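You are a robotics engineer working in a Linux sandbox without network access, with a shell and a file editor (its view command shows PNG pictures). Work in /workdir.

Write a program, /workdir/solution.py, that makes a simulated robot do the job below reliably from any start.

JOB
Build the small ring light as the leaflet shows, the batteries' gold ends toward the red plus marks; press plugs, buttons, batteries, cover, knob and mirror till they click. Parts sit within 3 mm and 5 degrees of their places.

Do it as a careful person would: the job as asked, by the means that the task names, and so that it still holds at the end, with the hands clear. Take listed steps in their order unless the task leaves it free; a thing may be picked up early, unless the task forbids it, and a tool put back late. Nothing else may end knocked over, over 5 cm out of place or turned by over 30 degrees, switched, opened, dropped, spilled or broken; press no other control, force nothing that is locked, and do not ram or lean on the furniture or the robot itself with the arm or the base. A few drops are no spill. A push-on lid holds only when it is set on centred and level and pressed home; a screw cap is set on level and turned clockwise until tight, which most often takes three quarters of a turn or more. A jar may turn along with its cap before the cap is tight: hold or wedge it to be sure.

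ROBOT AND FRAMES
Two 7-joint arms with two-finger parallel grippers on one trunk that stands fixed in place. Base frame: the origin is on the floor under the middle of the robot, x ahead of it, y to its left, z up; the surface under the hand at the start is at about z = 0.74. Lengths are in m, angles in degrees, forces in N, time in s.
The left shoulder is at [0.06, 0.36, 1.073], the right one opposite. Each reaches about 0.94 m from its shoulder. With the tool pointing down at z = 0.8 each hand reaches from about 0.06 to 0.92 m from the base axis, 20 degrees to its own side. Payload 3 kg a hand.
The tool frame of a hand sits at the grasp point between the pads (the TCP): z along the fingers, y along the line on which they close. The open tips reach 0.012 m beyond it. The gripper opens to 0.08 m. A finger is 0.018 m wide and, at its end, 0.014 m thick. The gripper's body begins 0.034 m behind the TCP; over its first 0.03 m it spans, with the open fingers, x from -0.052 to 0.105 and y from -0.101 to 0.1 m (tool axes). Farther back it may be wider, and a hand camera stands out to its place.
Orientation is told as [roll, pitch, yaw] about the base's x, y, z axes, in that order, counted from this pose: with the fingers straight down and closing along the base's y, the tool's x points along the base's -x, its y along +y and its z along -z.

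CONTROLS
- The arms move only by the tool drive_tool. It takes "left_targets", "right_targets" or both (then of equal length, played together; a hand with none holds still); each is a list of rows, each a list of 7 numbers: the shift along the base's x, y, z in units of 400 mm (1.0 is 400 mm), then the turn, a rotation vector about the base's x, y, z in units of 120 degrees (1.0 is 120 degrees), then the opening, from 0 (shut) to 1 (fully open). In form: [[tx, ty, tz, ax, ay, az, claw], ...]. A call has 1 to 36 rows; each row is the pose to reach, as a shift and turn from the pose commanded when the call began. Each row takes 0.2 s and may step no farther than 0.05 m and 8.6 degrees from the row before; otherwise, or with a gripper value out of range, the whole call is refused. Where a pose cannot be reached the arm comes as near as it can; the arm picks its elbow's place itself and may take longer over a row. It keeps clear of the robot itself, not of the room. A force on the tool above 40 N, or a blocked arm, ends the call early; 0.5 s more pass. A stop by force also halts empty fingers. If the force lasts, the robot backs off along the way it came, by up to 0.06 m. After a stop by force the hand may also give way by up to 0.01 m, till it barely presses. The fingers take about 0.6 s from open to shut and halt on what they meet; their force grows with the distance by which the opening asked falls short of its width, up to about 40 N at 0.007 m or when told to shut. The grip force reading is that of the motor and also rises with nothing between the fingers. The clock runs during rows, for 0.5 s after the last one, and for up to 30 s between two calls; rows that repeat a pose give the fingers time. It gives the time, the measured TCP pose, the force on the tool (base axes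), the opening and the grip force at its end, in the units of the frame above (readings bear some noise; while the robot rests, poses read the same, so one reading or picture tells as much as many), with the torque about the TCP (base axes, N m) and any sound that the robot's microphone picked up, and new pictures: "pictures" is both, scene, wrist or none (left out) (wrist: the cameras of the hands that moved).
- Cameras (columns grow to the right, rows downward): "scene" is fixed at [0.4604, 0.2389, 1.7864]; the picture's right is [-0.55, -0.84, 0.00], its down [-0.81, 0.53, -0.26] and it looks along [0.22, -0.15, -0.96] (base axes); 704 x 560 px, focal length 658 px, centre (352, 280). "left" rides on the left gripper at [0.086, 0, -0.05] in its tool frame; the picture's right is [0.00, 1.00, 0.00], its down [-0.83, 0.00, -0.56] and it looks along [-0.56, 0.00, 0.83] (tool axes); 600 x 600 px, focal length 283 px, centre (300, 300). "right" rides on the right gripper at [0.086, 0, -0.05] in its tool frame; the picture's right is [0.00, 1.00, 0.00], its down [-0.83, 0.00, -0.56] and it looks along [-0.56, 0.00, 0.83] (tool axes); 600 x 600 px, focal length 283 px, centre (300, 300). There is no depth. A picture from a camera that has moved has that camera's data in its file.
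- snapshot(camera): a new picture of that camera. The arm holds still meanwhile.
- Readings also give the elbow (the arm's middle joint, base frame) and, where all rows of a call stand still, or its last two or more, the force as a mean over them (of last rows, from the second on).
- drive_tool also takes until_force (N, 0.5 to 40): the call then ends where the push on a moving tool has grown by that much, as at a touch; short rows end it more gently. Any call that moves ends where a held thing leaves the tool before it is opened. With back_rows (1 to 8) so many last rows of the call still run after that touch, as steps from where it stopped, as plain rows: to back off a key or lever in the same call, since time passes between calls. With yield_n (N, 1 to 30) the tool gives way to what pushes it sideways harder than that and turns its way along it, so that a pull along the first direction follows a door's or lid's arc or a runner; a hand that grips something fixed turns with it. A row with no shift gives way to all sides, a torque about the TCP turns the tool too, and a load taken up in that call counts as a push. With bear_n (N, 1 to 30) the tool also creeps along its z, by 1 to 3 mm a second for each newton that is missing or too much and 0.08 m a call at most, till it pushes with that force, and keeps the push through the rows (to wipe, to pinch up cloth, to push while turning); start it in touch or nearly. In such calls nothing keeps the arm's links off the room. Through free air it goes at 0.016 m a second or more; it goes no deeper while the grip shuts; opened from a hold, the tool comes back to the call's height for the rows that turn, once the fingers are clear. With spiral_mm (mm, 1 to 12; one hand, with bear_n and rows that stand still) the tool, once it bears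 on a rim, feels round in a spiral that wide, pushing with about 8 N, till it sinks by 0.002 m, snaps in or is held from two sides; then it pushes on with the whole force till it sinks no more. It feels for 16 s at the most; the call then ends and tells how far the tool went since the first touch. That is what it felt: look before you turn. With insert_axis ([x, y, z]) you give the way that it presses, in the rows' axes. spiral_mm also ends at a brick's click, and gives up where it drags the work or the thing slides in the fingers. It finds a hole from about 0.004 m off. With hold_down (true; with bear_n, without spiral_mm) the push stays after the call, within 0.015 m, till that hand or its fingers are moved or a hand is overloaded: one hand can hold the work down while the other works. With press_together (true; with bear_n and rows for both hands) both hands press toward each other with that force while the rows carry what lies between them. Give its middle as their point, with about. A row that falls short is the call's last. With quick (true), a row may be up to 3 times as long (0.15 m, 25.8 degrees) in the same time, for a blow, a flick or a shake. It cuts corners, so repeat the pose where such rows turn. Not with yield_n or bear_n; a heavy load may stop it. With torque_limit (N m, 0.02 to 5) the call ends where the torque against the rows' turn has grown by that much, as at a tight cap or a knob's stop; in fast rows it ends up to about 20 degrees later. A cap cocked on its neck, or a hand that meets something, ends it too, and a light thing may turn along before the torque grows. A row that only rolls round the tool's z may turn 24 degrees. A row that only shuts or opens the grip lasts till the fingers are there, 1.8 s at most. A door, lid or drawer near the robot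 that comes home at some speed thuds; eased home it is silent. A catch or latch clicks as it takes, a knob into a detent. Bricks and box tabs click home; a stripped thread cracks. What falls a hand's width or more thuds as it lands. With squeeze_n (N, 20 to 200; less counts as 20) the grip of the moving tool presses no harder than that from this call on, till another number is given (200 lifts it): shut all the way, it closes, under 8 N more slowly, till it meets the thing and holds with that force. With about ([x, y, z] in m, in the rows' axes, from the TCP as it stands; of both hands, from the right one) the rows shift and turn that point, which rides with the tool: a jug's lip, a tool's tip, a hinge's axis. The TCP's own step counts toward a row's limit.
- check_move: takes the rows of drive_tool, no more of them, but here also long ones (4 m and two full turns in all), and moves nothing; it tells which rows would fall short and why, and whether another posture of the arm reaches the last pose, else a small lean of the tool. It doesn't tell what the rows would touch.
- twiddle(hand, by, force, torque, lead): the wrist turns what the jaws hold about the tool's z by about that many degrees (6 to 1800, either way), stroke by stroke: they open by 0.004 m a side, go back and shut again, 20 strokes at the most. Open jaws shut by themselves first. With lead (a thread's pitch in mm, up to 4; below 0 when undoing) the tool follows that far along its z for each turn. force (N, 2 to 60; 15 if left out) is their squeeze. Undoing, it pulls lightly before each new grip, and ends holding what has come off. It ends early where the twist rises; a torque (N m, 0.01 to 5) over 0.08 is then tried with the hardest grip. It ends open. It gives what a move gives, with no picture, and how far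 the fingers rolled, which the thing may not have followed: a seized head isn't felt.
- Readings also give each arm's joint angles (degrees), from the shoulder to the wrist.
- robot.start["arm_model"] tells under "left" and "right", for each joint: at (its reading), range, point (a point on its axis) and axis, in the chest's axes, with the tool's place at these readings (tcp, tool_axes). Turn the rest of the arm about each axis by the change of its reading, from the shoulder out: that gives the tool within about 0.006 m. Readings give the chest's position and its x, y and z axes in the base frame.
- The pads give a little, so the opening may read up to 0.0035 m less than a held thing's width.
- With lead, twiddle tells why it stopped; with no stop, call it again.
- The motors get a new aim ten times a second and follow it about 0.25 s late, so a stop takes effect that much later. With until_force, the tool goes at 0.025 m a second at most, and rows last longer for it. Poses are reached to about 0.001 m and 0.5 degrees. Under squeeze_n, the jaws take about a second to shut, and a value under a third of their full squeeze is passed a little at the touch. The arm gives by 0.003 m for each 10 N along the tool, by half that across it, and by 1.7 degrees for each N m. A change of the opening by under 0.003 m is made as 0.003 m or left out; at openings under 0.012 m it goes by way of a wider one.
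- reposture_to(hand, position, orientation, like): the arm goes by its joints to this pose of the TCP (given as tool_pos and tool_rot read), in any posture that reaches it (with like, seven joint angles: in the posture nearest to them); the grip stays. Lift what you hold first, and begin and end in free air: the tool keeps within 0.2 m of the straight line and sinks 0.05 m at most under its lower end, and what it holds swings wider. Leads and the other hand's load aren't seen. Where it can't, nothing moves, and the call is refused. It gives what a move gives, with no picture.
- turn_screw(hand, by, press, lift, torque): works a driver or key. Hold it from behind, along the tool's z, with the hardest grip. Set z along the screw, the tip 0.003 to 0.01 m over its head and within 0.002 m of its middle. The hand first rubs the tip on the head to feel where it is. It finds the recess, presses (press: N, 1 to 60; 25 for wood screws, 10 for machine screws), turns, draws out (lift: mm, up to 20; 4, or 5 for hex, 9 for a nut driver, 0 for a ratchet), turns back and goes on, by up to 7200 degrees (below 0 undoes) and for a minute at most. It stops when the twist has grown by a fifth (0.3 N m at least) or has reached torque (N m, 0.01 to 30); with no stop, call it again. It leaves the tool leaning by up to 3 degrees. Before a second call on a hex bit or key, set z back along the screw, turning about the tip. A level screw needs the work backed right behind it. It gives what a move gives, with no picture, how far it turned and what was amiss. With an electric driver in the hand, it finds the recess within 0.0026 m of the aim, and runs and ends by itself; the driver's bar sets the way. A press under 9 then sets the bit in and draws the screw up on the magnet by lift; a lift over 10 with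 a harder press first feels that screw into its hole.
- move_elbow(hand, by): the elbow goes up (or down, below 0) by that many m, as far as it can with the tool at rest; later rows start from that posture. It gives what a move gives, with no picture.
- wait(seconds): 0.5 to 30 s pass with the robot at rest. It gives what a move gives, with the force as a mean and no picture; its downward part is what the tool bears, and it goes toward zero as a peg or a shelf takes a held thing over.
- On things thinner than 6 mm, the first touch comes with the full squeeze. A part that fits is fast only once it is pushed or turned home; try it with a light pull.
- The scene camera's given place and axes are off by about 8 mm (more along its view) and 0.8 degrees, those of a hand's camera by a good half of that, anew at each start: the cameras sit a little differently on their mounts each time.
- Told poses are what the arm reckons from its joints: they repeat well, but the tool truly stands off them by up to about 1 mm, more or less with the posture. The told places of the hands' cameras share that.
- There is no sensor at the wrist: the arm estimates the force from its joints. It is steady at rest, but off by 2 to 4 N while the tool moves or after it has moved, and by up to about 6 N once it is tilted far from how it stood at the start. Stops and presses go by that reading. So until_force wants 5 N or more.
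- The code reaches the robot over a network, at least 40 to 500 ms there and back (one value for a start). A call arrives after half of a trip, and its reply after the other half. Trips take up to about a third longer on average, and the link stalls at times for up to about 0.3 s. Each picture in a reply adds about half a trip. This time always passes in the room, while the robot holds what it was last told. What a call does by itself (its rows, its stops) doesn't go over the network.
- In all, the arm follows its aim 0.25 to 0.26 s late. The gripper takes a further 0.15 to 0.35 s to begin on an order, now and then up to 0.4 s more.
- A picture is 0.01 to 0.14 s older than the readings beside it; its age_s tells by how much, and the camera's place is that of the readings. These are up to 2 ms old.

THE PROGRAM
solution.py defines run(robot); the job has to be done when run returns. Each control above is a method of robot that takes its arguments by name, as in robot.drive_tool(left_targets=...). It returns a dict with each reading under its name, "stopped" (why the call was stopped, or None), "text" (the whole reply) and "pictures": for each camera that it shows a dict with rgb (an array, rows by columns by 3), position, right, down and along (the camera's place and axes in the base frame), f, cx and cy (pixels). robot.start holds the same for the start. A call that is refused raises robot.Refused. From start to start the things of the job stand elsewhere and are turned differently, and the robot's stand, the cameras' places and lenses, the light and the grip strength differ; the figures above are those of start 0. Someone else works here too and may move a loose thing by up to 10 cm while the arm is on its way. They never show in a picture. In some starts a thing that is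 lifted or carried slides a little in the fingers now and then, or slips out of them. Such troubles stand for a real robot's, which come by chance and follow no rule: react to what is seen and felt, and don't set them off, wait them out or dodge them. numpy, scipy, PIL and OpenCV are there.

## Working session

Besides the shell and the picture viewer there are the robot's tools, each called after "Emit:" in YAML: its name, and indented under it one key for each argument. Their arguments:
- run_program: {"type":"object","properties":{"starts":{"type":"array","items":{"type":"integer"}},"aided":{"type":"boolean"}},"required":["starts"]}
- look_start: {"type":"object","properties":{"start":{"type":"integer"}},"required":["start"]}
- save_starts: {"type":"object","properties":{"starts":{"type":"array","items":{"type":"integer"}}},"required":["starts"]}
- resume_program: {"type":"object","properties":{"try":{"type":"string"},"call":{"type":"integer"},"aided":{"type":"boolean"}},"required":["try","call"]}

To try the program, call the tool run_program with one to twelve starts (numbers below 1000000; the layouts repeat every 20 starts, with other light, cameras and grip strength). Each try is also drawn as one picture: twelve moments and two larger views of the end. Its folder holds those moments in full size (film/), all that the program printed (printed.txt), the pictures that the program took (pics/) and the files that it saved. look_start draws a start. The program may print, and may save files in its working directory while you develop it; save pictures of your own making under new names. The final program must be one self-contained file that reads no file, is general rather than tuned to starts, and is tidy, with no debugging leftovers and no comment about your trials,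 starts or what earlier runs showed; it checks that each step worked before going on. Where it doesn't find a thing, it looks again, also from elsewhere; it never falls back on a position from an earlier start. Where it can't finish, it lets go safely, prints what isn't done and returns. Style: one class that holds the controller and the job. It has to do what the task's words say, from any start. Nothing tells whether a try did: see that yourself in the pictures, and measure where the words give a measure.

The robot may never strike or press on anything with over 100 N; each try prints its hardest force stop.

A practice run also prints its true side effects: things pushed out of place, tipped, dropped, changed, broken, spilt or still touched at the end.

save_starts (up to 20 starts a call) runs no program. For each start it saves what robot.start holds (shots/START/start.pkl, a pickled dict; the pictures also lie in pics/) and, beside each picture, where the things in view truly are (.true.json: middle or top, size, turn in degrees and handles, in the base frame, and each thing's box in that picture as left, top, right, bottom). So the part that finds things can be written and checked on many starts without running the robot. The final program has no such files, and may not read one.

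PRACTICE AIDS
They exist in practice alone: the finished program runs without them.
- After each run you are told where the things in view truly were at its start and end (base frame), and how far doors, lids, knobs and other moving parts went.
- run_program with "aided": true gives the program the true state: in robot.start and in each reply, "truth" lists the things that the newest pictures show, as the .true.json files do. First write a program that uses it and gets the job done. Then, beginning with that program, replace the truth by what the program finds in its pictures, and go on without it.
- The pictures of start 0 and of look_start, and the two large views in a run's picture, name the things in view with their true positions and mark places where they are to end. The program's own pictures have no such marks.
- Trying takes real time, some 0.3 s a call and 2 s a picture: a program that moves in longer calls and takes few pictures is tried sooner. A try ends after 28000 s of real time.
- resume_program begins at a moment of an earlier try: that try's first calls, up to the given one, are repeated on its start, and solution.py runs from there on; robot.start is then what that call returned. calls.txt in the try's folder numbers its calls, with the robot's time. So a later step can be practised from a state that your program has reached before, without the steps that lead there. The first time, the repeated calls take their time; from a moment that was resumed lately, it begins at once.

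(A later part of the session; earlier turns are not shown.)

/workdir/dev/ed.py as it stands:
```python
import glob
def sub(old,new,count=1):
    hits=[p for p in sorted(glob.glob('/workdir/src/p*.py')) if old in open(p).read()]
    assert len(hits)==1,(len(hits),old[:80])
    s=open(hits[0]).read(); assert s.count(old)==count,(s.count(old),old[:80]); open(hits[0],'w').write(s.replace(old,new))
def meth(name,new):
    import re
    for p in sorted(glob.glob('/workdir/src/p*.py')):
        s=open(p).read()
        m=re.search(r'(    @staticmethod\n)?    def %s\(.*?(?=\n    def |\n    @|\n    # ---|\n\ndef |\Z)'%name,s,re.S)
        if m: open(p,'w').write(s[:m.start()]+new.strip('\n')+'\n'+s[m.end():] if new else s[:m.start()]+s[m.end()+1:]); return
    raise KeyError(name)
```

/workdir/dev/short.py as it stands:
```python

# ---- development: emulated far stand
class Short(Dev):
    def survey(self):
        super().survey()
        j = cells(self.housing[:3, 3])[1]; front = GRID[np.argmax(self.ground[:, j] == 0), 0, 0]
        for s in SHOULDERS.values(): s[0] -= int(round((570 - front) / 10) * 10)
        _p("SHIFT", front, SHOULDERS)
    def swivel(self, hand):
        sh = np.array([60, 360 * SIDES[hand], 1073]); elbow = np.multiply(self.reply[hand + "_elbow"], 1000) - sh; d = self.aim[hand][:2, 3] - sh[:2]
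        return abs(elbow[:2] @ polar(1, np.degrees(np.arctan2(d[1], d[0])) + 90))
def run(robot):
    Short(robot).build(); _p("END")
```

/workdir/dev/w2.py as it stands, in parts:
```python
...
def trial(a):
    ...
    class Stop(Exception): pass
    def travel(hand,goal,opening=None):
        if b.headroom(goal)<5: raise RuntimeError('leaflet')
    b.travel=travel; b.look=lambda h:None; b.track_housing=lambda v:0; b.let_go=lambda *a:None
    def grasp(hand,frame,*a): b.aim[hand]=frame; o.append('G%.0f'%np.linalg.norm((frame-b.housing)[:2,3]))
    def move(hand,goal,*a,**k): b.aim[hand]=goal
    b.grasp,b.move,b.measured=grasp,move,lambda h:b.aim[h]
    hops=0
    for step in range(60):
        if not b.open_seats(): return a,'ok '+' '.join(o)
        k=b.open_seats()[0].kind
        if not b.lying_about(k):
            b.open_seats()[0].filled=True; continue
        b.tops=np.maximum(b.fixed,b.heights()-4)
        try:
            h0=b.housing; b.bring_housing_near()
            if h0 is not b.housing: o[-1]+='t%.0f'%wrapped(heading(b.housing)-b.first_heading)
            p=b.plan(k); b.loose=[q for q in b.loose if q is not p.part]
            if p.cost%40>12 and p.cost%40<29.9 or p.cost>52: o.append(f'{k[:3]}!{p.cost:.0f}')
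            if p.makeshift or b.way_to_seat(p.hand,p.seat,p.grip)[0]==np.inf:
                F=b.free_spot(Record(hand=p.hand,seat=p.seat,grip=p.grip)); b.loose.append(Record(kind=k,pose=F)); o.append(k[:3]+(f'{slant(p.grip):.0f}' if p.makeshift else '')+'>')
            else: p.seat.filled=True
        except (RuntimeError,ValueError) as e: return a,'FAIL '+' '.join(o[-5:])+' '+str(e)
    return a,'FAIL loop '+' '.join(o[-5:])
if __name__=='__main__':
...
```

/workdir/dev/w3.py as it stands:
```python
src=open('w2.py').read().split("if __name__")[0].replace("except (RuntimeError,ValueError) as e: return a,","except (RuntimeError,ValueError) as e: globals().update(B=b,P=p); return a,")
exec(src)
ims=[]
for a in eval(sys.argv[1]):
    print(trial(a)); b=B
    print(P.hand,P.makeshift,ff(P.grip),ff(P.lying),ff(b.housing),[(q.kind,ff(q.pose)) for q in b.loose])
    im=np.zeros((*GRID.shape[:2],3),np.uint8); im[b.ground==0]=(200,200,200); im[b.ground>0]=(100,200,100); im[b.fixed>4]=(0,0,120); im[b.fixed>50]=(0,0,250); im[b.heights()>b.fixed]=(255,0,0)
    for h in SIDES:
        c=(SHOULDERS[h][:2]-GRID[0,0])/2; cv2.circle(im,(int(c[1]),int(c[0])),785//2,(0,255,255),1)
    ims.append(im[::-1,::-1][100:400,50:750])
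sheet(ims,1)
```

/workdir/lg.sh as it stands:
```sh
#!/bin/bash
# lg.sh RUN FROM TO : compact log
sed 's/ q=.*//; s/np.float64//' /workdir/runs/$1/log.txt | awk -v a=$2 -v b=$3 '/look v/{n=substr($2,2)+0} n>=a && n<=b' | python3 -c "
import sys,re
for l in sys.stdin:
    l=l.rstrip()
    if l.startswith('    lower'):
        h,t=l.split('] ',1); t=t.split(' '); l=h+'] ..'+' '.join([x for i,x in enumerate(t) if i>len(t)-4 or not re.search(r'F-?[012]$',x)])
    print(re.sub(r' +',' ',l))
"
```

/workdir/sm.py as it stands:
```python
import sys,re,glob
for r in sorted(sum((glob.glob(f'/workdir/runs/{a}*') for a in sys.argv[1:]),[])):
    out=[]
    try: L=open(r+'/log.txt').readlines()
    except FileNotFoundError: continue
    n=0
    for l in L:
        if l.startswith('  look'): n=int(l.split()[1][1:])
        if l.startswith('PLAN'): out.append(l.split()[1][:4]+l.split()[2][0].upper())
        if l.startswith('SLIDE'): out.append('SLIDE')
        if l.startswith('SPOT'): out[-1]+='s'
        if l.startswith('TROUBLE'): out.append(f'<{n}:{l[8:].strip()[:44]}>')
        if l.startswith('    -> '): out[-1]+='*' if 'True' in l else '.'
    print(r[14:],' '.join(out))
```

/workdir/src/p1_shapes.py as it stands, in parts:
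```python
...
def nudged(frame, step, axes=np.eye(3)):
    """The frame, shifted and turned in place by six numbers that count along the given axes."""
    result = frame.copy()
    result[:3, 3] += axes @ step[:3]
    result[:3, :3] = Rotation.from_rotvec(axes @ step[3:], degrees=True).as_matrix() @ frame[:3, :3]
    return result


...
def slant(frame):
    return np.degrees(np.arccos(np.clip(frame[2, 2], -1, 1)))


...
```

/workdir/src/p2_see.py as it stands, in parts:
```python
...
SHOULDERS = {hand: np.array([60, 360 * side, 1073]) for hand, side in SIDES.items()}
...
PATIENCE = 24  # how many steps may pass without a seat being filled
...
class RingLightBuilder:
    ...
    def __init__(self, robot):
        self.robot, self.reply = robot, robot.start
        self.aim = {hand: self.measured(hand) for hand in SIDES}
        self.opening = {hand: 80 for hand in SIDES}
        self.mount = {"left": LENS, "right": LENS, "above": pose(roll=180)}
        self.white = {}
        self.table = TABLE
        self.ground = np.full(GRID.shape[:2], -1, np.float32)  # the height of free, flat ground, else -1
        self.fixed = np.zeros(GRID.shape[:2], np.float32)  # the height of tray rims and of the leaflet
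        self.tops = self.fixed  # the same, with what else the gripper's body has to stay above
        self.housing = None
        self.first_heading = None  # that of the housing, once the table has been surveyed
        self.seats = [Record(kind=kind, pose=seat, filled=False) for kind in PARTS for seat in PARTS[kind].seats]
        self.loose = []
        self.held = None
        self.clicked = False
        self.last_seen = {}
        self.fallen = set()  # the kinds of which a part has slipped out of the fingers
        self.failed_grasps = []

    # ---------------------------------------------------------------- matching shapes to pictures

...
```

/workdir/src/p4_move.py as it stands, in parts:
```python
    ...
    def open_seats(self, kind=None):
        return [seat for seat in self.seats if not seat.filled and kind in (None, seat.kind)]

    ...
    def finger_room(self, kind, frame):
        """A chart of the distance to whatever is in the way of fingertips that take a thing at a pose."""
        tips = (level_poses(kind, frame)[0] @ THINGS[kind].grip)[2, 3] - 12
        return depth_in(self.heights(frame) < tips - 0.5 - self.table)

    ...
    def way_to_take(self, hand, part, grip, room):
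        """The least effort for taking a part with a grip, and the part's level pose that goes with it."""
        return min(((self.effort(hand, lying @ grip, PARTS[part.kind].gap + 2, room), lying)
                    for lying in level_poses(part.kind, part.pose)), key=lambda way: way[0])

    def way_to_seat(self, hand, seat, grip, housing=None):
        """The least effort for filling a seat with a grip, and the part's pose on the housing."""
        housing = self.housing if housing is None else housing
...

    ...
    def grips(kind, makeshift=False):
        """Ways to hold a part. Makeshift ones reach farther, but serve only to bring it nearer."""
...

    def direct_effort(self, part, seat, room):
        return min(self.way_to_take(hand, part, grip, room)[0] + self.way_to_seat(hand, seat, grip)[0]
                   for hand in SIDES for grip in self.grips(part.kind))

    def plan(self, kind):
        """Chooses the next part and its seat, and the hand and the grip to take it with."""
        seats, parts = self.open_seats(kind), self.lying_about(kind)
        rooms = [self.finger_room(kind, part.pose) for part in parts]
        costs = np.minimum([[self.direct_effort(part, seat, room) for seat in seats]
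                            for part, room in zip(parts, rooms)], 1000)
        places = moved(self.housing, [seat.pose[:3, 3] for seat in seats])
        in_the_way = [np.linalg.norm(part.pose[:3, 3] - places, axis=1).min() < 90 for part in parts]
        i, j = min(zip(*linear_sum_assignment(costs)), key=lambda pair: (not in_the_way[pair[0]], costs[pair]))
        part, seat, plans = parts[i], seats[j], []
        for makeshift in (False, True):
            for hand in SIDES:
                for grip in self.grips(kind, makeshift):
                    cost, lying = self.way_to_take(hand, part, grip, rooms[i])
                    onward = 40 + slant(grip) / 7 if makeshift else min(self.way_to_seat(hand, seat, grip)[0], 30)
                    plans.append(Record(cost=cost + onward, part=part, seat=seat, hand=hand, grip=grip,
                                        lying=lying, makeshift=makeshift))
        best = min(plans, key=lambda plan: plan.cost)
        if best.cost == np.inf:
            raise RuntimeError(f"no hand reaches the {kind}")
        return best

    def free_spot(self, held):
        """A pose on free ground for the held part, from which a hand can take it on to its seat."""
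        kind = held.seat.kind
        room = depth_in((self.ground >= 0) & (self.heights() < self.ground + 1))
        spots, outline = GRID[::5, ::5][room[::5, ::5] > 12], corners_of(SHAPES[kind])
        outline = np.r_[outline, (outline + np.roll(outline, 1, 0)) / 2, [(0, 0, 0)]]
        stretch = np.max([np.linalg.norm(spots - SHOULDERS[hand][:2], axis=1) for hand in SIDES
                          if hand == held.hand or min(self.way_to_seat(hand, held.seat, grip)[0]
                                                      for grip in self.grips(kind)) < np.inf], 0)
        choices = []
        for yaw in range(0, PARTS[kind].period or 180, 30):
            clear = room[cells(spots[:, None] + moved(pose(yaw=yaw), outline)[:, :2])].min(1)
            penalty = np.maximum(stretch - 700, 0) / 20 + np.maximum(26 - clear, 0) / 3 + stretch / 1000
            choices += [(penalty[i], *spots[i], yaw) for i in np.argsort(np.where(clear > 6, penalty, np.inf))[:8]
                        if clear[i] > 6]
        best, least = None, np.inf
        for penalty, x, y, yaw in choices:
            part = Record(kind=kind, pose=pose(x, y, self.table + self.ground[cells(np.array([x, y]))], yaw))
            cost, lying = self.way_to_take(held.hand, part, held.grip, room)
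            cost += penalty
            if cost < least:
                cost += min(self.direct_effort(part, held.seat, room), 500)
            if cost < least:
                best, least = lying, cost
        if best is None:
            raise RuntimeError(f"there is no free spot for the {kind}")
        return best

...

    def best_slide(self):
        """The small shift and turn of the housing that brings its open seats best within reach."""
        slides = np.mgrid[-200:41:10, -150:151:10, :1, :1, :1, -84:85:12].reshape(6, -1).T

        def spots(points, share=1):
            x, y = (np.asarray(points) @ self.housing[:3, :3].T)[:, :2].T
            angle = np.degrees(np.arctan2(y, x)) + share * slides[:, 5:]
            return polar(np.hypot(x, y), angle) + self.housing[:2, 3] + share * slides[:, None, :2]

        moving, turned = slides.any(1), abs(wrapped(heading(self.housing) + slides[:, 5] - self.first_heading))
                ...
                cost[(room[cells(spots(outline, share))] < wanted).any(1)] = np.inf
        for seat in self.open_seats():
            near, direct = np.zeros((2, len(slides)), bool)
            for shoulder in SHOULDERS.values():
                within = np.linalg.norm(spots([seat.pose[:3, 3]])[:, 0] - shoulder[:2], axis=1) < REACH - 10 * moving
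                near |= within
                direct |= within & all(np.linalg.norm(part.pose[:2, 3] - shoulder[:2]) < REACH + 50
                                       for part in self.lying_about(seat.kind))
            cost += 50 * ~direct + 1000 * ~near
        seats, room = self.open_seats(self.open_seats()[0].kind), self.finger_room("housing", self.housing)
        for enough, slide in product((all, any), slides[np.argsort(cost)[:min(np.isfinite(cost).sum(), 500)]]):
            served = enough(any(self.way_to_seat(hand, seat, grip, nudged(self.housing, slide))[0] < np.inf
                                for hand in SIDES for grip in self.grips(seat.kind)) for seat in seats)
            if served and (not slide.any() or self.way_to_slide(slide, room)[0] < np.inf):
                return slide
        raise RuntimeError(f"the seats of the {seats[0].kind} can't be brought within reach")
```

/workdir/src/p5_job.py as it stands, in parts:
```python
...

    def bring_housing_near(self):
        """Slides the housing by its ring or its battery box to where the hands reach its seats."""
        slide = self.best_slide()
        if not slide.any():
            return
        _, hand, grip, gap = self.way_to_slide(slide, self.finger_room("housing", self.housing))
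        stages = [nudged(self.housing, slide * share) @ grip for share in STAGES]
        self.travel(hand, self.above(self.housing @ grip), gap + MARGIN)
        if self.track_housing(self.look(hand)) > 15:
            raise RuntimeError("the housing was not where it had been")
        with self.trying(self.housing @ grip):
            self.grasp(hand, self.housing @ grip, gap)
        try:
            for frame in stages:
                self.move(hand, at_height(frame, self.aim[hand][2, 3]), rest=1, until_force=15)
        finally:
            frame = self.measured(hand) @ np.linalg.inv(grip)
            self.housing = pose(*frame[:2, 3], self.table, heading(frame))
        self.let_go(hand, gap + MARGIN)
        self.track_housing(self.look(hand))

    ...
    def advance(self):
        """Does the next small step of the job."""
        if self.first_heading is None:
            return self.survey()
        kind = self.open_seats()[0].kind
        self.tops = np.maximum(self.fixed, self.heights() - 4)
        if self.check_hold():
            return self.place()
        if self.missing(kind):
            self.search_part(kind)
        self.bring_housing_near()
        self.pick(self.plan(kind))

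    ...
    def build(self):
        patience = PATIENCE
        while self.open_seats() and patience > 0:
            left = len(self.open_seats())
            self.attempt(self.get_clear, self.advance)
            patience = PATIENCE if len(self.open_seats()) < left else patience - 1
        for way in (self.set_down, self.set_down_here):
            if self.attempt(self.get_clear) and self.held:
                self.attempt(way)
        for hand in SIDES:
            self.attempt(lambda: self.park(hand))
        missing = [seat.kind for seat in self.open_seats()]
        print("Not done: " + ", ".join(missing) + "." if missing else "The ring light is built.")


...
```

```bash
cd /workdir; python3 - <<'E'
import glob,re
for r in sorted(glob.glob('runs/026*')):
    o=[];n=0
    for l in open(r+'/log.txt'):
        if l.startswith('MOVED'): o.append('|'+l.split()[1][:4]); n=0
        if 'from look_at' in l and o: o[-1]+='o'
        if l.startswith('TROUBLE') and 'not where' not in l: o.append('<'+l[8:60].strip()+'>')
        elif l.startswith('TROUBLE') and o: o[-1]+='x'
    print(r[5:],' '.join(o))
E
python3 sm.py 026 | sed 's/<[^>]*>//g' | cut -c1-330
```

```text
026_start240 |boarxo |plugxo |plugxo |diffxo |buttxo |buttxo |battxo |battxo |mirrxo
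026_start241 |boarxooooooooooooooo |plugxo |buttxo |buttxo |buttxo |battxo
026_start243 |plug <a finger landed on something advance>pick>grasp>gras>xo |diffxo |diffxo |battxo |knobxo
026_start247 |boarxo |plugxo |diffxo |buttxo |buttxo |battxo |covexo
026_start251 |boarxo |boarxo |diffxo |butt |buttxoxo |battxo |covexo
026_start258 |plugxo |plugxo |diffxo |diffxo |buttxo |buttxo |battxo |battxo |covexo
026_start240 SLIDE boarL. boarL. boarL. boarL > boarL. plugL. plugL.* plugL* plugL p> plugL. plugL p> plugL plugL* diffR. diffR  diffR. diffR. diffRs. diffL. buttR* buttL. buttL  buttL* buttL. buttL  buttL* battL. battL  battL battL* battL. battL  battL..* mirrL. mirrL  mirrL* knobL* coveR*
026_start241 boarL. boarL. boarL. boarL > boarLs. boarL. plugL* plugL* plugL. plugL p> plugL* diffR. diffR. diffR. buttR. buttR* buttR  buttR. buttR* buttR  buttR. buttR  buttR* battL. battL  battL* battL.* mirrR* knobL* coveR*
026_start243 SLIDE boarL. boarL. boarL. plugL. plugL* plugL pick>gr> plugL* plugL p> plugL* diffR. diffR. diffR  diffR. diffR. diffR  diffR. buttR* buttR* buttR* battL* battL. battL  battL.* mirrR* knobL. knobL p> knobL* coveR*
026_start247 SLIDE boarL. boarL. boarLs. boarL. boarL > boarL... plugL* plugL* plugL. plugL p> plugL* diffR. diffR. diffR  diffR. diffR. buttR* buttR. buttR  buttR* buttRs. buttL. buttL  buttL* battL* battL. battL  battL.* mirrR* knobL* coveR. coveR > coveR*
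026_start251 boarL. boarL > boarL. boarL. boarL > boarL. boarL. plugL* plugL* plugL* diffR. diffR. diffR  diffR. diffR. buttR. buttR* buttR. buttR  buttR* buttR  buttR* battL. battL  battL* battL.* mirrR* knobL* coveR. coveR > coveR*
026_start258 boarL. boarL. boarL. plugL. plugL p> plugL* plugL. plugL p> plugL* plugL* diffL. diffL  diffL. diffL. diffR. diffR  diffR. buttL. buttL* buttL* buttL  buttL. buttL  buttL* battL. battL  battL battL* battL. battL  battL.* mirrL* knobL* coveR. coveR > coveL*
```

```bash
cd /workdir; ./lg.sh 026_start241 22 45 | cut -c1-150 | grep -v "park\|lower"; cd dev; export OMP_NUM_THREADS=1 OPENBLAS_NUM_THREADS=1; n=$(grep -A6 MOVED ../runs/026_start241/log.txt | grep -m1 look_at | cut -c9-11); echo $n
```

```text
 look v022 left [541.0 -3.1 801.8 y-108.0 s0.3] t=150.3 from lies_in
 fit housing [561.8 59.6 740.0 y-168.3 s0.0] step [ 0.29 -0.28 0.03 0. 0. -0.07] sup 0.83
 fit board [540.8 -2.9 744.9 y-108.1 s0.5] step [-0.32 0.2 0.1 -0.33 0.31 0.2 ] sup 0.71
PLAN board left cost 2.3 at [667.2 392.3 768.2 y-2.6 s0.0] makeshift False cpu 0.0
 look v023 left [657.2 347.4 802.1 y-2.8 s0.2] t=155.7 from pick
 look v024 left [667.0 391.7 802.6 y-2.8 s0.2] t=157.7 from pick
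 refit board in track_part [666.6 391.6 751.8 y-2.7 s0.0] step [-0.53 -0.66 0.08 -0. -0. -0.14] sup 0.87
 grasp off [ 0.31 0.17 -0.08] gap 15.2 F [-0.6 -0.4 -0.6] grip 28.8
 -> False 4.1 gap 15.2
MOVED board [755.3 431.2 740.1 y-33.5 s0.0]
PLAN board left cost 2.3 at [666.6 391.6 768.3 y-2.7 s0.0] makeshift False cpu 0.1
 look v025 left [656.4 346.8 802.0 y-2.9 s0.3] t=177.8 from pick
 look v026 left [666.5 391.8 801.7 y-2.9 s0.2] t=180.0 from pick
 refit board in track_part [666.6 391.2 751.9 y-2.6 s0.0] step [ 0.04 -0.45 0.1 0. -0. 0.08] sup 0.06
TROUBLE the board was not where it had been advance>pick>track_part
 look v027 left [620.9 389.1 909.7 y2.8 s0.3] t=184.8 from look_at
 look v028 left [636.4 357.5 910.4 y47.8 s0.3] t=191.2 from look_at
 look v029 left [659.1 398.3 850.1 y-42.0 s0.3] t=198.3 from look_at
 look v030 left [507.9 359.5 979.2 y-0.0 s0.3] t=204.7 from look_at
 look v031 left [519.2 111.0 979.8 y-28.6 s0.2] t=210.3 from look_at
 look v032 right [512.2 -242.3 979.8 y14.4 s0.4] t=219.2 from look_at
 look v033 left [482.2 360.0 890.0 y0.1 s0.2] t=227.6 from look_at
 look v034 left [487.4 88.7 890.5 y-32.5 s0.2] t=234.7 from look_at
 look v035 right [484.4 -231.0 889.7 y16.8 s0.3] t=242.9 from look_at
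 look v036 left [642.6 359.1 889.6 y0.2 s0.3] t=251.0 from look_at
 look v037 left [645.9 83.9 890.1 y-25.0 s0.3] t=257.6 from look_at
 look v038 right [643.3 -228.1 890.4 y12.6 s0.3] t=267.2 from look_at
 look v039 left [620.6 388.7 910.2 y3.2 s0.2] t=276.5 from look_at
 look v040 left [635.8 357.1 910.4 y48.3 s0.2] t=282.9 from look_at
 look v041 left [659.2 397.5 850.3 y-41.7 s0.2] t=290.9 from look_at
 find board [755.4 429.6 741.8 y-27.4 s0.0] 1.03
PLAN board left cost 41.4 at [755.4 429.6 759.1 y-27.4 s7.0] makeshift True cpu 0.1
 look v042 left [726.5 389.2 804.5 y-27.2 s7.1] t=297.1 from pick
 look v043 left [755.4 429.2 804.2 y-27.3 s6.9] t=299.2 from pick
 refit board in track_part [752.5 430.7 743.2 y-31.7 s10.4] step [-3.06 -0.43 1.39 -4.8 9.24 -4.67] sup 0.96
 grasp off [ 0.02 -0.85 2.16] gap 14.9 F [-0.5 0.6 3. ] grip 28.9
SPOT [450.0 -30.0 740.1 y-150.0 s0.0] hand [452.1 -28.8 756.9 y-150.0 s16.1] cpu 8.9
 look v044 left [452.1 -29.8 807.7 y-149.8 s15.9] t=322.7 from set_down
 refit board in track_held [449.8 -30.4 788.5 y-149.9 s5.6] step [-0.79 -0.54 -2.24 -3.33 3.98 0.72] sup 0.84
 -> False -0.2 gap 14.9
PLAN board left cost 1.3 at [450.0 -30.0 756.6 y30.0 s0.0] makeshift False cpu 0.1
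 look v045 left [419.0 8.9 801.9 y29.9 s0.6] t=341.1 from pick
027
```

```bash
cd /workdir; grep -h "makeshift True" runs/025*/log.txt | cut -c1-100; sed -i 's/(570 - front)/(FR - front)/; s/^class Short/FR = 585\nclass Short/' dev/short.py; cd dev;  export OMP_NUM_THREADS=1 OPENBLAS_NUM_THREADS=1 MALLOC_MMAP_THRESHOLD_=1000000000 MALLOC_TRIM_THRESHOLD_=2000000000 NP=2; time timeout 570 python3 w2.py "[(s,f,None) for s in (1,4,10,19,18,15,12,5) for f in (560,580)]"
```

```text
PLAN board left cost 42.5 at [798.7 474.4 769.6 y-5.1 s14.0] makeshift True cpu 0.0
PLAN diffuser right cost 41.4 at [765.8 -254.0 761.2 y47.1 s7.0] makeshift True cpu 0.1
PLAN button right cost 43.6 at [767.4 -77.0 758.6 y15.0 s14.0] makeshift True cpu 0.1
PLAN board left cost 41.8 at [791.6 373.5 768.8 y6.7 s7.0] makeshift True cpu 0.1
PLAN board left cost 41.1 at [728.5 453.6 769.1 y11.3 s7.0] makeshift True cpu 0.1
PLAN plug left cost 42.0 at [745.0 323.9 758.7 y-0.0 s14.0] makeshift True cpu 0.1
PLAN diffuser right cost 43.4 at [745.1 -279.0 761.5 y50.3 s14.0] makeshift True cpu 0.0
PLAN button right cost 45.8 at [738.7 -102.8 759.3 y-180.0 s28.0] makeshift True cpu 0.1
PLAN board left cost 42.8 at [857.3 291.8 769.6 y-16.0 s14.0] makeshift True cpu 0.1
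PLAN plug left cost 41.3 at [811.6 169.6 758.3 y-15.0 s7.0] makeshift True cpu 0.1
PLAN diffuser right cost 41.7 at [824.5 -432.6 761.0 y40.1 s7.0] makeshift True cpu 0.1
PLAN button right cost 42.4 at [849.0 -257.6 758.5 y-0.0 s14.0] makeshift True cpu 0.1
PLAN board left cost 42.1 at [792.5 419.4 769.5 y-1.7 s14.0] makeshift True cpu 0.0
PLAN plug left cost 41.1 at [777.4 289.9 758.3 y-0.0 s7.0] makeshift True cpu 0.1
PLAN button right cost 42.0 at [750.7 -93.9 758.5 y15.0 s14.0] makeshift True cpu 0.1
(1, 560, None) ok G66t24 dif7> but14> cov>
(1, 580, None) ok G66t24 dif14> but14> cov>
(4, 560, None) ok G66t24 plu7> dif14> but14> cov>
(4, 580, None) ok G66t36 boa7> plu14> dif14> but7> but28> cov>
(10, 560, None) ok G66t-24 dif0> bat> bat> kno>
(10, 580, None) ok G66t48 boa7> plu7> dif7> but7> cov>
(19, 560, None) ok G66t24 dif0> but7> cov>
(19, 580, None) ok G66t48 boa7> plu7> dif7> but14> cov>
(18, 560, None) ok G66t0 boa14> plu7> dif> dif> dif0> but7> but28>
(18, 580, None) FAIL loop dif> dif> dif> dif> dif>
(15, 560, None) ok G112t0 boa> G112t36 G66t36 plu7> dif> G112t-24 dif0> G112t0 G112t36 G66t36 but14>
(15, 580, None) FAIL G112t0 G112t-24 G112t-36 boa14> the seats of the plug can't be brought within reach
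(12, 560, None) ok G66t-24 G66t36 G66t-24 dif7> G66t36 G66t36 but14> mir>
(12, 580, None) FAIL G112t48 the seats of the board can't be brought within reach
(5, 560, None) FAIL loop dif> dif> dif> dif> dif>
(5, 580, None) FAIL loop dif> dif> dif> dif> dif>
real	8m42.654s
user	14m52.072s
sys	0m5.423s
```

```bash
cd /workdir/dev;  export OMP_NUM_THREADS=1 OPENBLAS_NUM_THREADS=1 MALLOC_MMAP_THRESHOLD_=1000000000 MALLOC_TRIM_THRESHOLD_=2000000000; sed -i "s/    return a,'FAIL loop '/    globals().update(B=b,P=p); return a,'FAIL loop '/; s/for step in range(60):/for step in range(40):/" w2.py; sed -i "s/            else: p.seat.filled=True/            else: p.seat.filled=True; hops=0\n            hops+=1\n            if hops>6: break/" w2.py; time python3 w3.py "[(5,560,None),(9,570,None),(16,570,None)]" | cut -c1-420
```

```text
((5, 560, None), 'FAIL loop dif> dif> dif> dif> dif>')
right False [-0.9 0.0 18.5 y90.0 s0.0] [770.0 -70.0 740.0 y-60.0 s0.0] [700.7 64.5 740.0 y64.8 s0.0] [('button', '[725.7 -201.0 743.6 y-0.0 s0.0]'), ('button', '[780.2 -206.6 743.5 y0.0 s0.0]'), ('button', '[835.0 -212.2 743.5 y-0.0 s0.0]'), ('mirror', '[648.0 -241.4 743.6 y0.0 s0.0]'), ('cover', '[634.5 -355.1 743.2 y174.8 s0.0]'), ('battery', '[624.8 301.9 747.3 y2.0 s0.0]'), ('battery', '[621.7 389.2 747.2 y2.3 s0
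((9, 570, None), 'FAIL loop dif> dif> dif> dif> dif>')
right False [-0.9 0.0 18.5 y-90.0 s0.0] [750.0 -170.0 743.4 y120.0 s0.0] [693.3 53.8 739.8 y-60.9 s0.0] [('button', '[721.1 -110.3 743.4 y0.0 s0.0]'), ('button', '[774.4 -95.8 743.4 y0.0 s0.0]'), ('button', '[827.6 -81.3 743.3 y-0.0 s0.0]'), ('mirror', '[663.2 -175.8 743.4 y0.0 s0.0]'), ('cover', '[693.2 -287.1 743.3 y15.2 s0.0]'), ('battery', '[636.4 436.1 747.1 y-3.5 s0.0]'), ('battery', '[641.9 520.9 747.0 y-3.2 s
((16, 570, None), 'FAIL loop dif0> dif0> dif0> dif0> dif0>')
right True [-20.0 -46.0 17.1 y45.0 s0.0] [790.0 -20.0 739.7 y-30.0 s0.0] [656.8 41.8 739.7 y-151.0 s0.0] [('button', '[778.3 -143.7 743.3 y-0.0 s0.0]'), ('button', '[833.2 -141.6 743.2 y0.0 s0.0]'), ('button', '[723.5 -145.9 743.3 y-0.0 s0.0]'), ('mirror', '[652.7 -196.8 743.5 y0.0 s0.0]'), ('cover', '[656.1 -311.8 742.9 y2.1 s0.0]'), ('battery', '[643.7 304.1 747.0 y6.8 s0.0]'), ('battery', '[634.0 388.6 746.9 y6.5 
real	1m27.712s
user	1m25.212s
sys	0m2.391s
```

View /workdir/tmp/v.png

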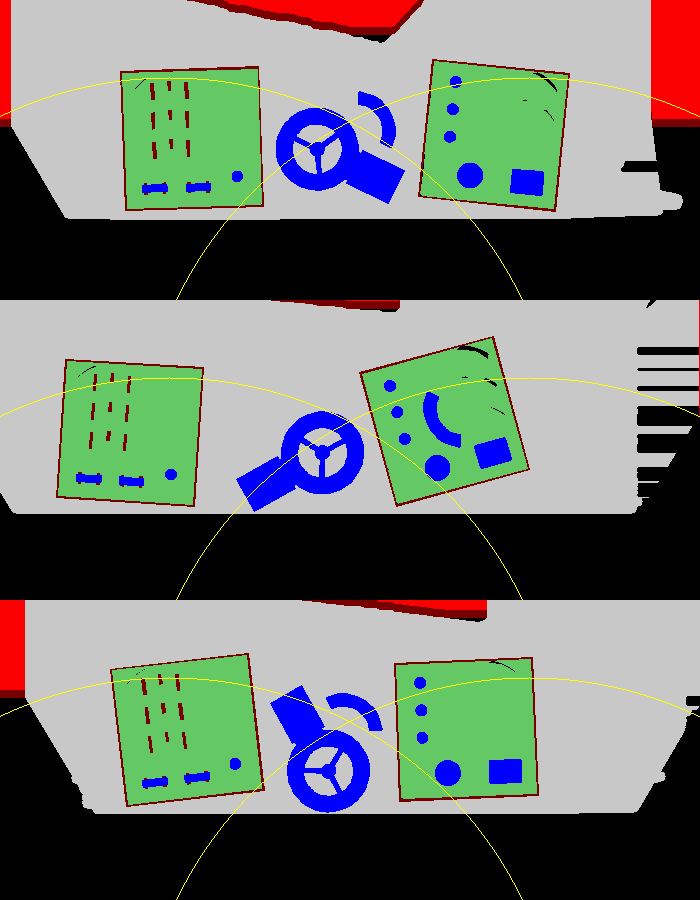

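```bash
cd /workdir/dev;  export OMP_NUM_THREADS=1 OPENBLAS_NUM_THREADS=1 MALLOC_MMAP_THRESHOLD_=1000000000 MALLOC_TRIM_THRESHOLD_=2000000000 NP=2; cat > e22.py <<'E'
from ed import *
sub('''    def direct_effort(self, part, seat, room):
''','''    def hands_for(self, seat, housing=None):
        """The hands that can fill a seat."""
        return [hand for hand in SIDES
                if any(self.way_to_seat(hand, seat, grip, housing)[0] < np.inf for grip in self.grips(seat.kind))]

    def direct_effort(self, part, seat, room):
''')
sub('''        for makeshift in (False, True):
            for hand in SIDES:
                for grip in self.grips(kind, makeshift):
                    cost, lying = self.way_to_take(hand, part, grip, rooms[i])
                    onward = 40 + slant(grip) / 7 if makeshift else min(self.way_to_seat(hand, seat, grip)[0], 30)
                    plans.append(Record(cost=cost + onward, part=part, seat=seat, hand=hand, grip=grip,
                                        lying=lying, makeshift=makeshift))
''','''        for makeshift, hand in product((False, True), SIDES):
            detour = 30 if hand in self.hands_for(seat) else 30 + 8 * self.idle
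            for grip in self.grips(kind, makeshift):
                cost, lying = self.way_to_take(hand, part, grip, rooms[i])
                cost += detour + 10 + slant(grip) / 7 if makeshift else min(self.way_to_seat(hand, seat, grip)[0], detour)
                plans.append(Record(cost=cost, part=part, seat=seat, hand=hand, grip=grip, lying=lying,
                                    makeshift=makeshift))
'''.replace('''                cost += detour + 10 + slant(grip) / 7 if makeshift else min(self.way_to_seat(hand, seat, grip)[0], detour)
''','''                if makeshift:
                    cost += detour + 10 + slant(grip) / 7
                else:
                    cost += min(self.way_to_seat(hand, seat, grip)[0], detour)
'''))
sub('''        stretch = np.max([np.linalg.norm(spots - SHOULDERS[hand][:2], axis=1) for hand in SIDES
                          if hand == held.hand or min(self.way_to_seat(hand, held.seat, grip)[0]
                                                      for grip in self.grips(kind)) < np.inf], 0)
''','''        hands = [held.hand] if held.hand in self.hands_for(held.seat) else SIDES
        stretch = np.max([np.linalg.norm(spots - SHOULDERS[hand][:2], axis=1) for hand in hands], 0)
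        stretch = np.maximum(stretch, 1250 - stretch)
''')
sub('''            cost += 50 * ~direct + 1000 * ~near
        seats, room = self.open_seats(self.open_seats()[0].kind), self.finger_room("housing", self.housing)
''','''            cost += (50 + 200 * max(self.idle - 4, 0) * (seat.kind == kind)) * ~direct + 1000 * ~near
        room = self.finger_room("housing", self.housing)
''')
sub('''            served = enough(any(self.way_to_seat(hand, seat, grip, nudged(self.housing, slide))[0] < np.inf
                                for hand in SIDES for grip in self.grips(seat.kind)) for seat in seats)
''','''            served = enough(self.hands_for(seat, nudged(self.housing, slide)) for seat in self.open_seats(kind))
''')
sub('''the seats of the {seats[0].kind} can't be brought within reach''','''no seat for a {kind} can be brought within reach''')
sub('''    def best_slide(self):
        """The small shift and turn of the housing that brings its open seats best within reach."""''',
'''    def best_slide(self, kind):
        """The small shift and turn of the housing that brings its open seats, first a kind's, best within reach."""''')
sub('''    def bring_housing_near(self):''','''    def bring_housing_near(self, kind):''')
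sub('''self.best_slide()''','''self.best_slide(kind)''')
sub('''self.bring_housing_near()''','''self.bring_housing_near(kind)''')
sub('''        patience = PATIENCE
        while self.open_seats() and patience > 0:
''','''        """Works till all seats are filled or it gets no farther; then lets go, draws back and reports."""
        while self.open_seats() and self.idle < PATIENCE:
''')
sub('''            patience = PATIENCE if len(self.open_seats()) < left else patience - 1
''','''            self.idle = 0 if len(self.open_seats()) < left else self.idle + 1
''')
sub('''        self.failed_grasps = []
''','''        self.failed_grasps = []
        self.idle = 0  # the steps that have passed since a seat was filled
''')
E
python3 e22.py; sed -i 's/b.bring_housing_near()/b.bring_housing_near(k)/; s/hops+=1$/hops+=1; b.idle=2*(hops-1)/; s/if hops>6: break/if hops>9: break/' w2.py; sed -n '/def free_spot/,/return best/p' ../src/p4_move.py
```

```text
    def free_spot(self, held):
        """A pose on free ground for the held part, from which a hand can take it on to its seat."""
        kind = held.seat.kind
        room = depth_in((self.ground >= 0) & (self.heights() < self.ground + 1))
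        spots, outline = GRID[::5, ::5][room[::5, ::5] > 12], corners_of(SHAPES[kind])
        outline = np.r_[outline, (outline + np.roll(outline, 1, 0)) / 2, [(0, 0, 0)]]
        hands = [held.hand] if held.hand in self.hands_for(held.seat) else SIDES
        stretch = np.max([np.linalg.norm(spots - SHOULDERS[hand][:2], axis=1) for hand in hands], 0)
        stretch = np.maximum(stretch, 1250 - stretch)
        choices = []
        for yaw in range(0, PARTS[kind].period or 180, 30):
            clear = room[cells(spots[:, None] + moved(pose(yaw=yaw), outline)[:, :2])].min(1)
            penalty = np.maximum(stretch - 700, 0) / 20 + np.maximum(26 - clear, 0) / 3 + stretch / 1000
            choices += [(penalty[i], *spots[i], yaw) for i in np.argsort(np.where(clear > 6, penalty, np.inf))[:8]
                        if clear[i] > 6]
        best, least = None, np.inf
        for penalty, x, y, yaw in choices:
            part = Record(kind=kind, pose=pose(x, y, self.table + self.ground[cells(np.array([x, y]))], yaw))
            cost, lying = self.way_to_take(held.hand, part, held.grip, room)
            cost += penalty
            if cost < least:
                cost += min(self.direct_effort(part, held.seat, room), 500)
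            if cost < least:
                best, least = lying, cost
        if best is None:
            raise RuntimeError(f"there is no free spot for the {kind}")
        return best
```

```bash
cd /workdir; ls; wc -l src/*; cat build.sh; cat dev/e22.py
```

```text
__pycache__
build.sh
dev
lg.sh
log.txt
old
pics
runs
shots
sm.py
solution.py
src
start0
tmp
  131 src/p1_shapes.py
  370 src/p2_see.py
  154 src/p3_find.py
  288 src/p4_move.py
  343 src/p5_job.py
 1286 total
#!/bin/bash
cd /workdir
if [ "$1" = final ]; then cat src/p*.py > solution.py; elif [ -n "$1" ]; then cat src/p*.py dev/tail.py dev/$1.py > solution.py; else cat src/p*.py dev/tail.py > solution.py; fi
python3 -m py_compile solution.py && wc -l solution.py
from ed import *
sub('''    def direct_effort(self, part, seat, room):
''','''    def hands_for(self, seat, housing=None):
        """The hands that can fill a seat."""
        return [hand for hand in SIDES
                if any(self.way_to_seat(hand, seat, grip, housing)[0] < np.inf for grip in self.grips(seat.kind))]

    def direct_effort(self, part, seat, room):
''')
sub('''        for makeshift in (False, True):
            for hand in SIDES:
                for grip in self.grips(kind, makeshift):
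                    cost, lying = self.way_to_take(hand, part, grip, rooms[i])
                    onward = 40 + slant(grip) / 7 if makeshift else min(self.way_to_seat(hand, seat, grip)[0], 30)
                    plans.append(Record(cost=cost + onward, part=part, seat=seat, hand=hand, grip=grip,
                                        lying=lying, makeshift=makeshift))
''','''        for makeshift, hand in product((False, True), SIDES):
            detour = 30 if hand in self.hands_for(seat) else 30 + 8 * self.idle
            for grip in self.grips(kind, makeshift):
                cost, lying = self.way_to_take(hand, part, grip, rooms[i])
                cost += detour + 10 + slant(grip) / 7 if makeshift else min(self.way_to_seat(hand, seat, grip)[0], detour)
                plans.append(Record(cost=cost, part=part, seat=seat, hand=hand, grip=grip, lying=lying,
                                    makeshift=makeshift))
'''.replace('''                cost += detour + 10 + slant(grip) / 7 if makeshift else min(self.way_to_seat(hand, seat, grip)[0], detour)
''','''                if makeshift:
                    cost += detour + 10 + slant(grip) / 7
                else:
                    cost += min(self.way_to_seat(hand, seat, grip)[0], detour)
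'''))
sub('''        stretch = np.max([np.linalg.norm(spots - SHOULDERS[hand][:2], axis=1) for hand in SIDES
                          if hand == held.hand or min(self.way_to_seat(hand, held.seat, grip)[0]
                                                      for grip in self.grips(kind)) < np.inf], 0)
''','''        hands = [held.hand] if held.hand in self.hands_for(held.seat) else SIDES
        stretch = np.max([np.linalg.norm(spots - SHOULDERS[hand][:2], axis=1) for hand in hands], 0)
        stretch = np.maximum(stretch, 1250 - stretch)
''')
sub('''            cost += 50 * ~direct + 1000 * ~near
        seats, room = self.open_seats(self.open_seats()[0].kind), self.finger_room("housing", self.housing)
''','''            cost += (50 + 200 * max(self.idle - 4, 0) * (seat.kind == kind)) * ~direct + 1000 * ~near
        room = self.finger_room("housing", self.housing)
''')
sub('''            served = enough(any(self.way_to_seat(hand, seat, grip, nudged(self.housing, slide))[0] < np.inf
                                for hand in SIDES for grip in self.grips(seat.kind)) for seat in seats)
''','''            served = enough(self.hands_for(seat, nudged(self.housing, slide)) for seat in self.open_seats(kind))
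''')
sub('''the seats of the {seats[0].kind} can't be brought within reach''','''no seat for a {kind} can be brought within reach''')
sub('''    def best_slide(self):
        """The small shift and turn of the housing that brings its open seats best within reach."""''',
'''    def best_slide(self, kind):
        """The small shift and turn of the housing that brings its open seats, first a kind's, best within reach."""''')
sub('''    def bring_housing_near(self):''','''    def bring_housing_near(self, kind):''')
sub('''self.best_slide()''','''self.best_slide(kind)''')
sub('''self.bring_housing_near()''','''self.bring_housing_near(kind)''')
sub('''        patience = PATIENCE
        while self.open_seats() and patience > 0:
''','''        """Works till all seats are filled or it gets no farther; then lets go, draws back and reports."""
        while self.open_seats() and self.idle < PATIENCE:
''')
sub('''            patience = PATIENCE if len(self.open_seats()) < left else patience - 1
''','''            self.idle = 0 if len(self.open_seats()) < left else self.idle + 1
''')
sub('''        self.failed_grasps = []
''','''        self.failed_grasps = []
        self.idle = 0  # the steps that have passed since a seat was filled
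''')
```

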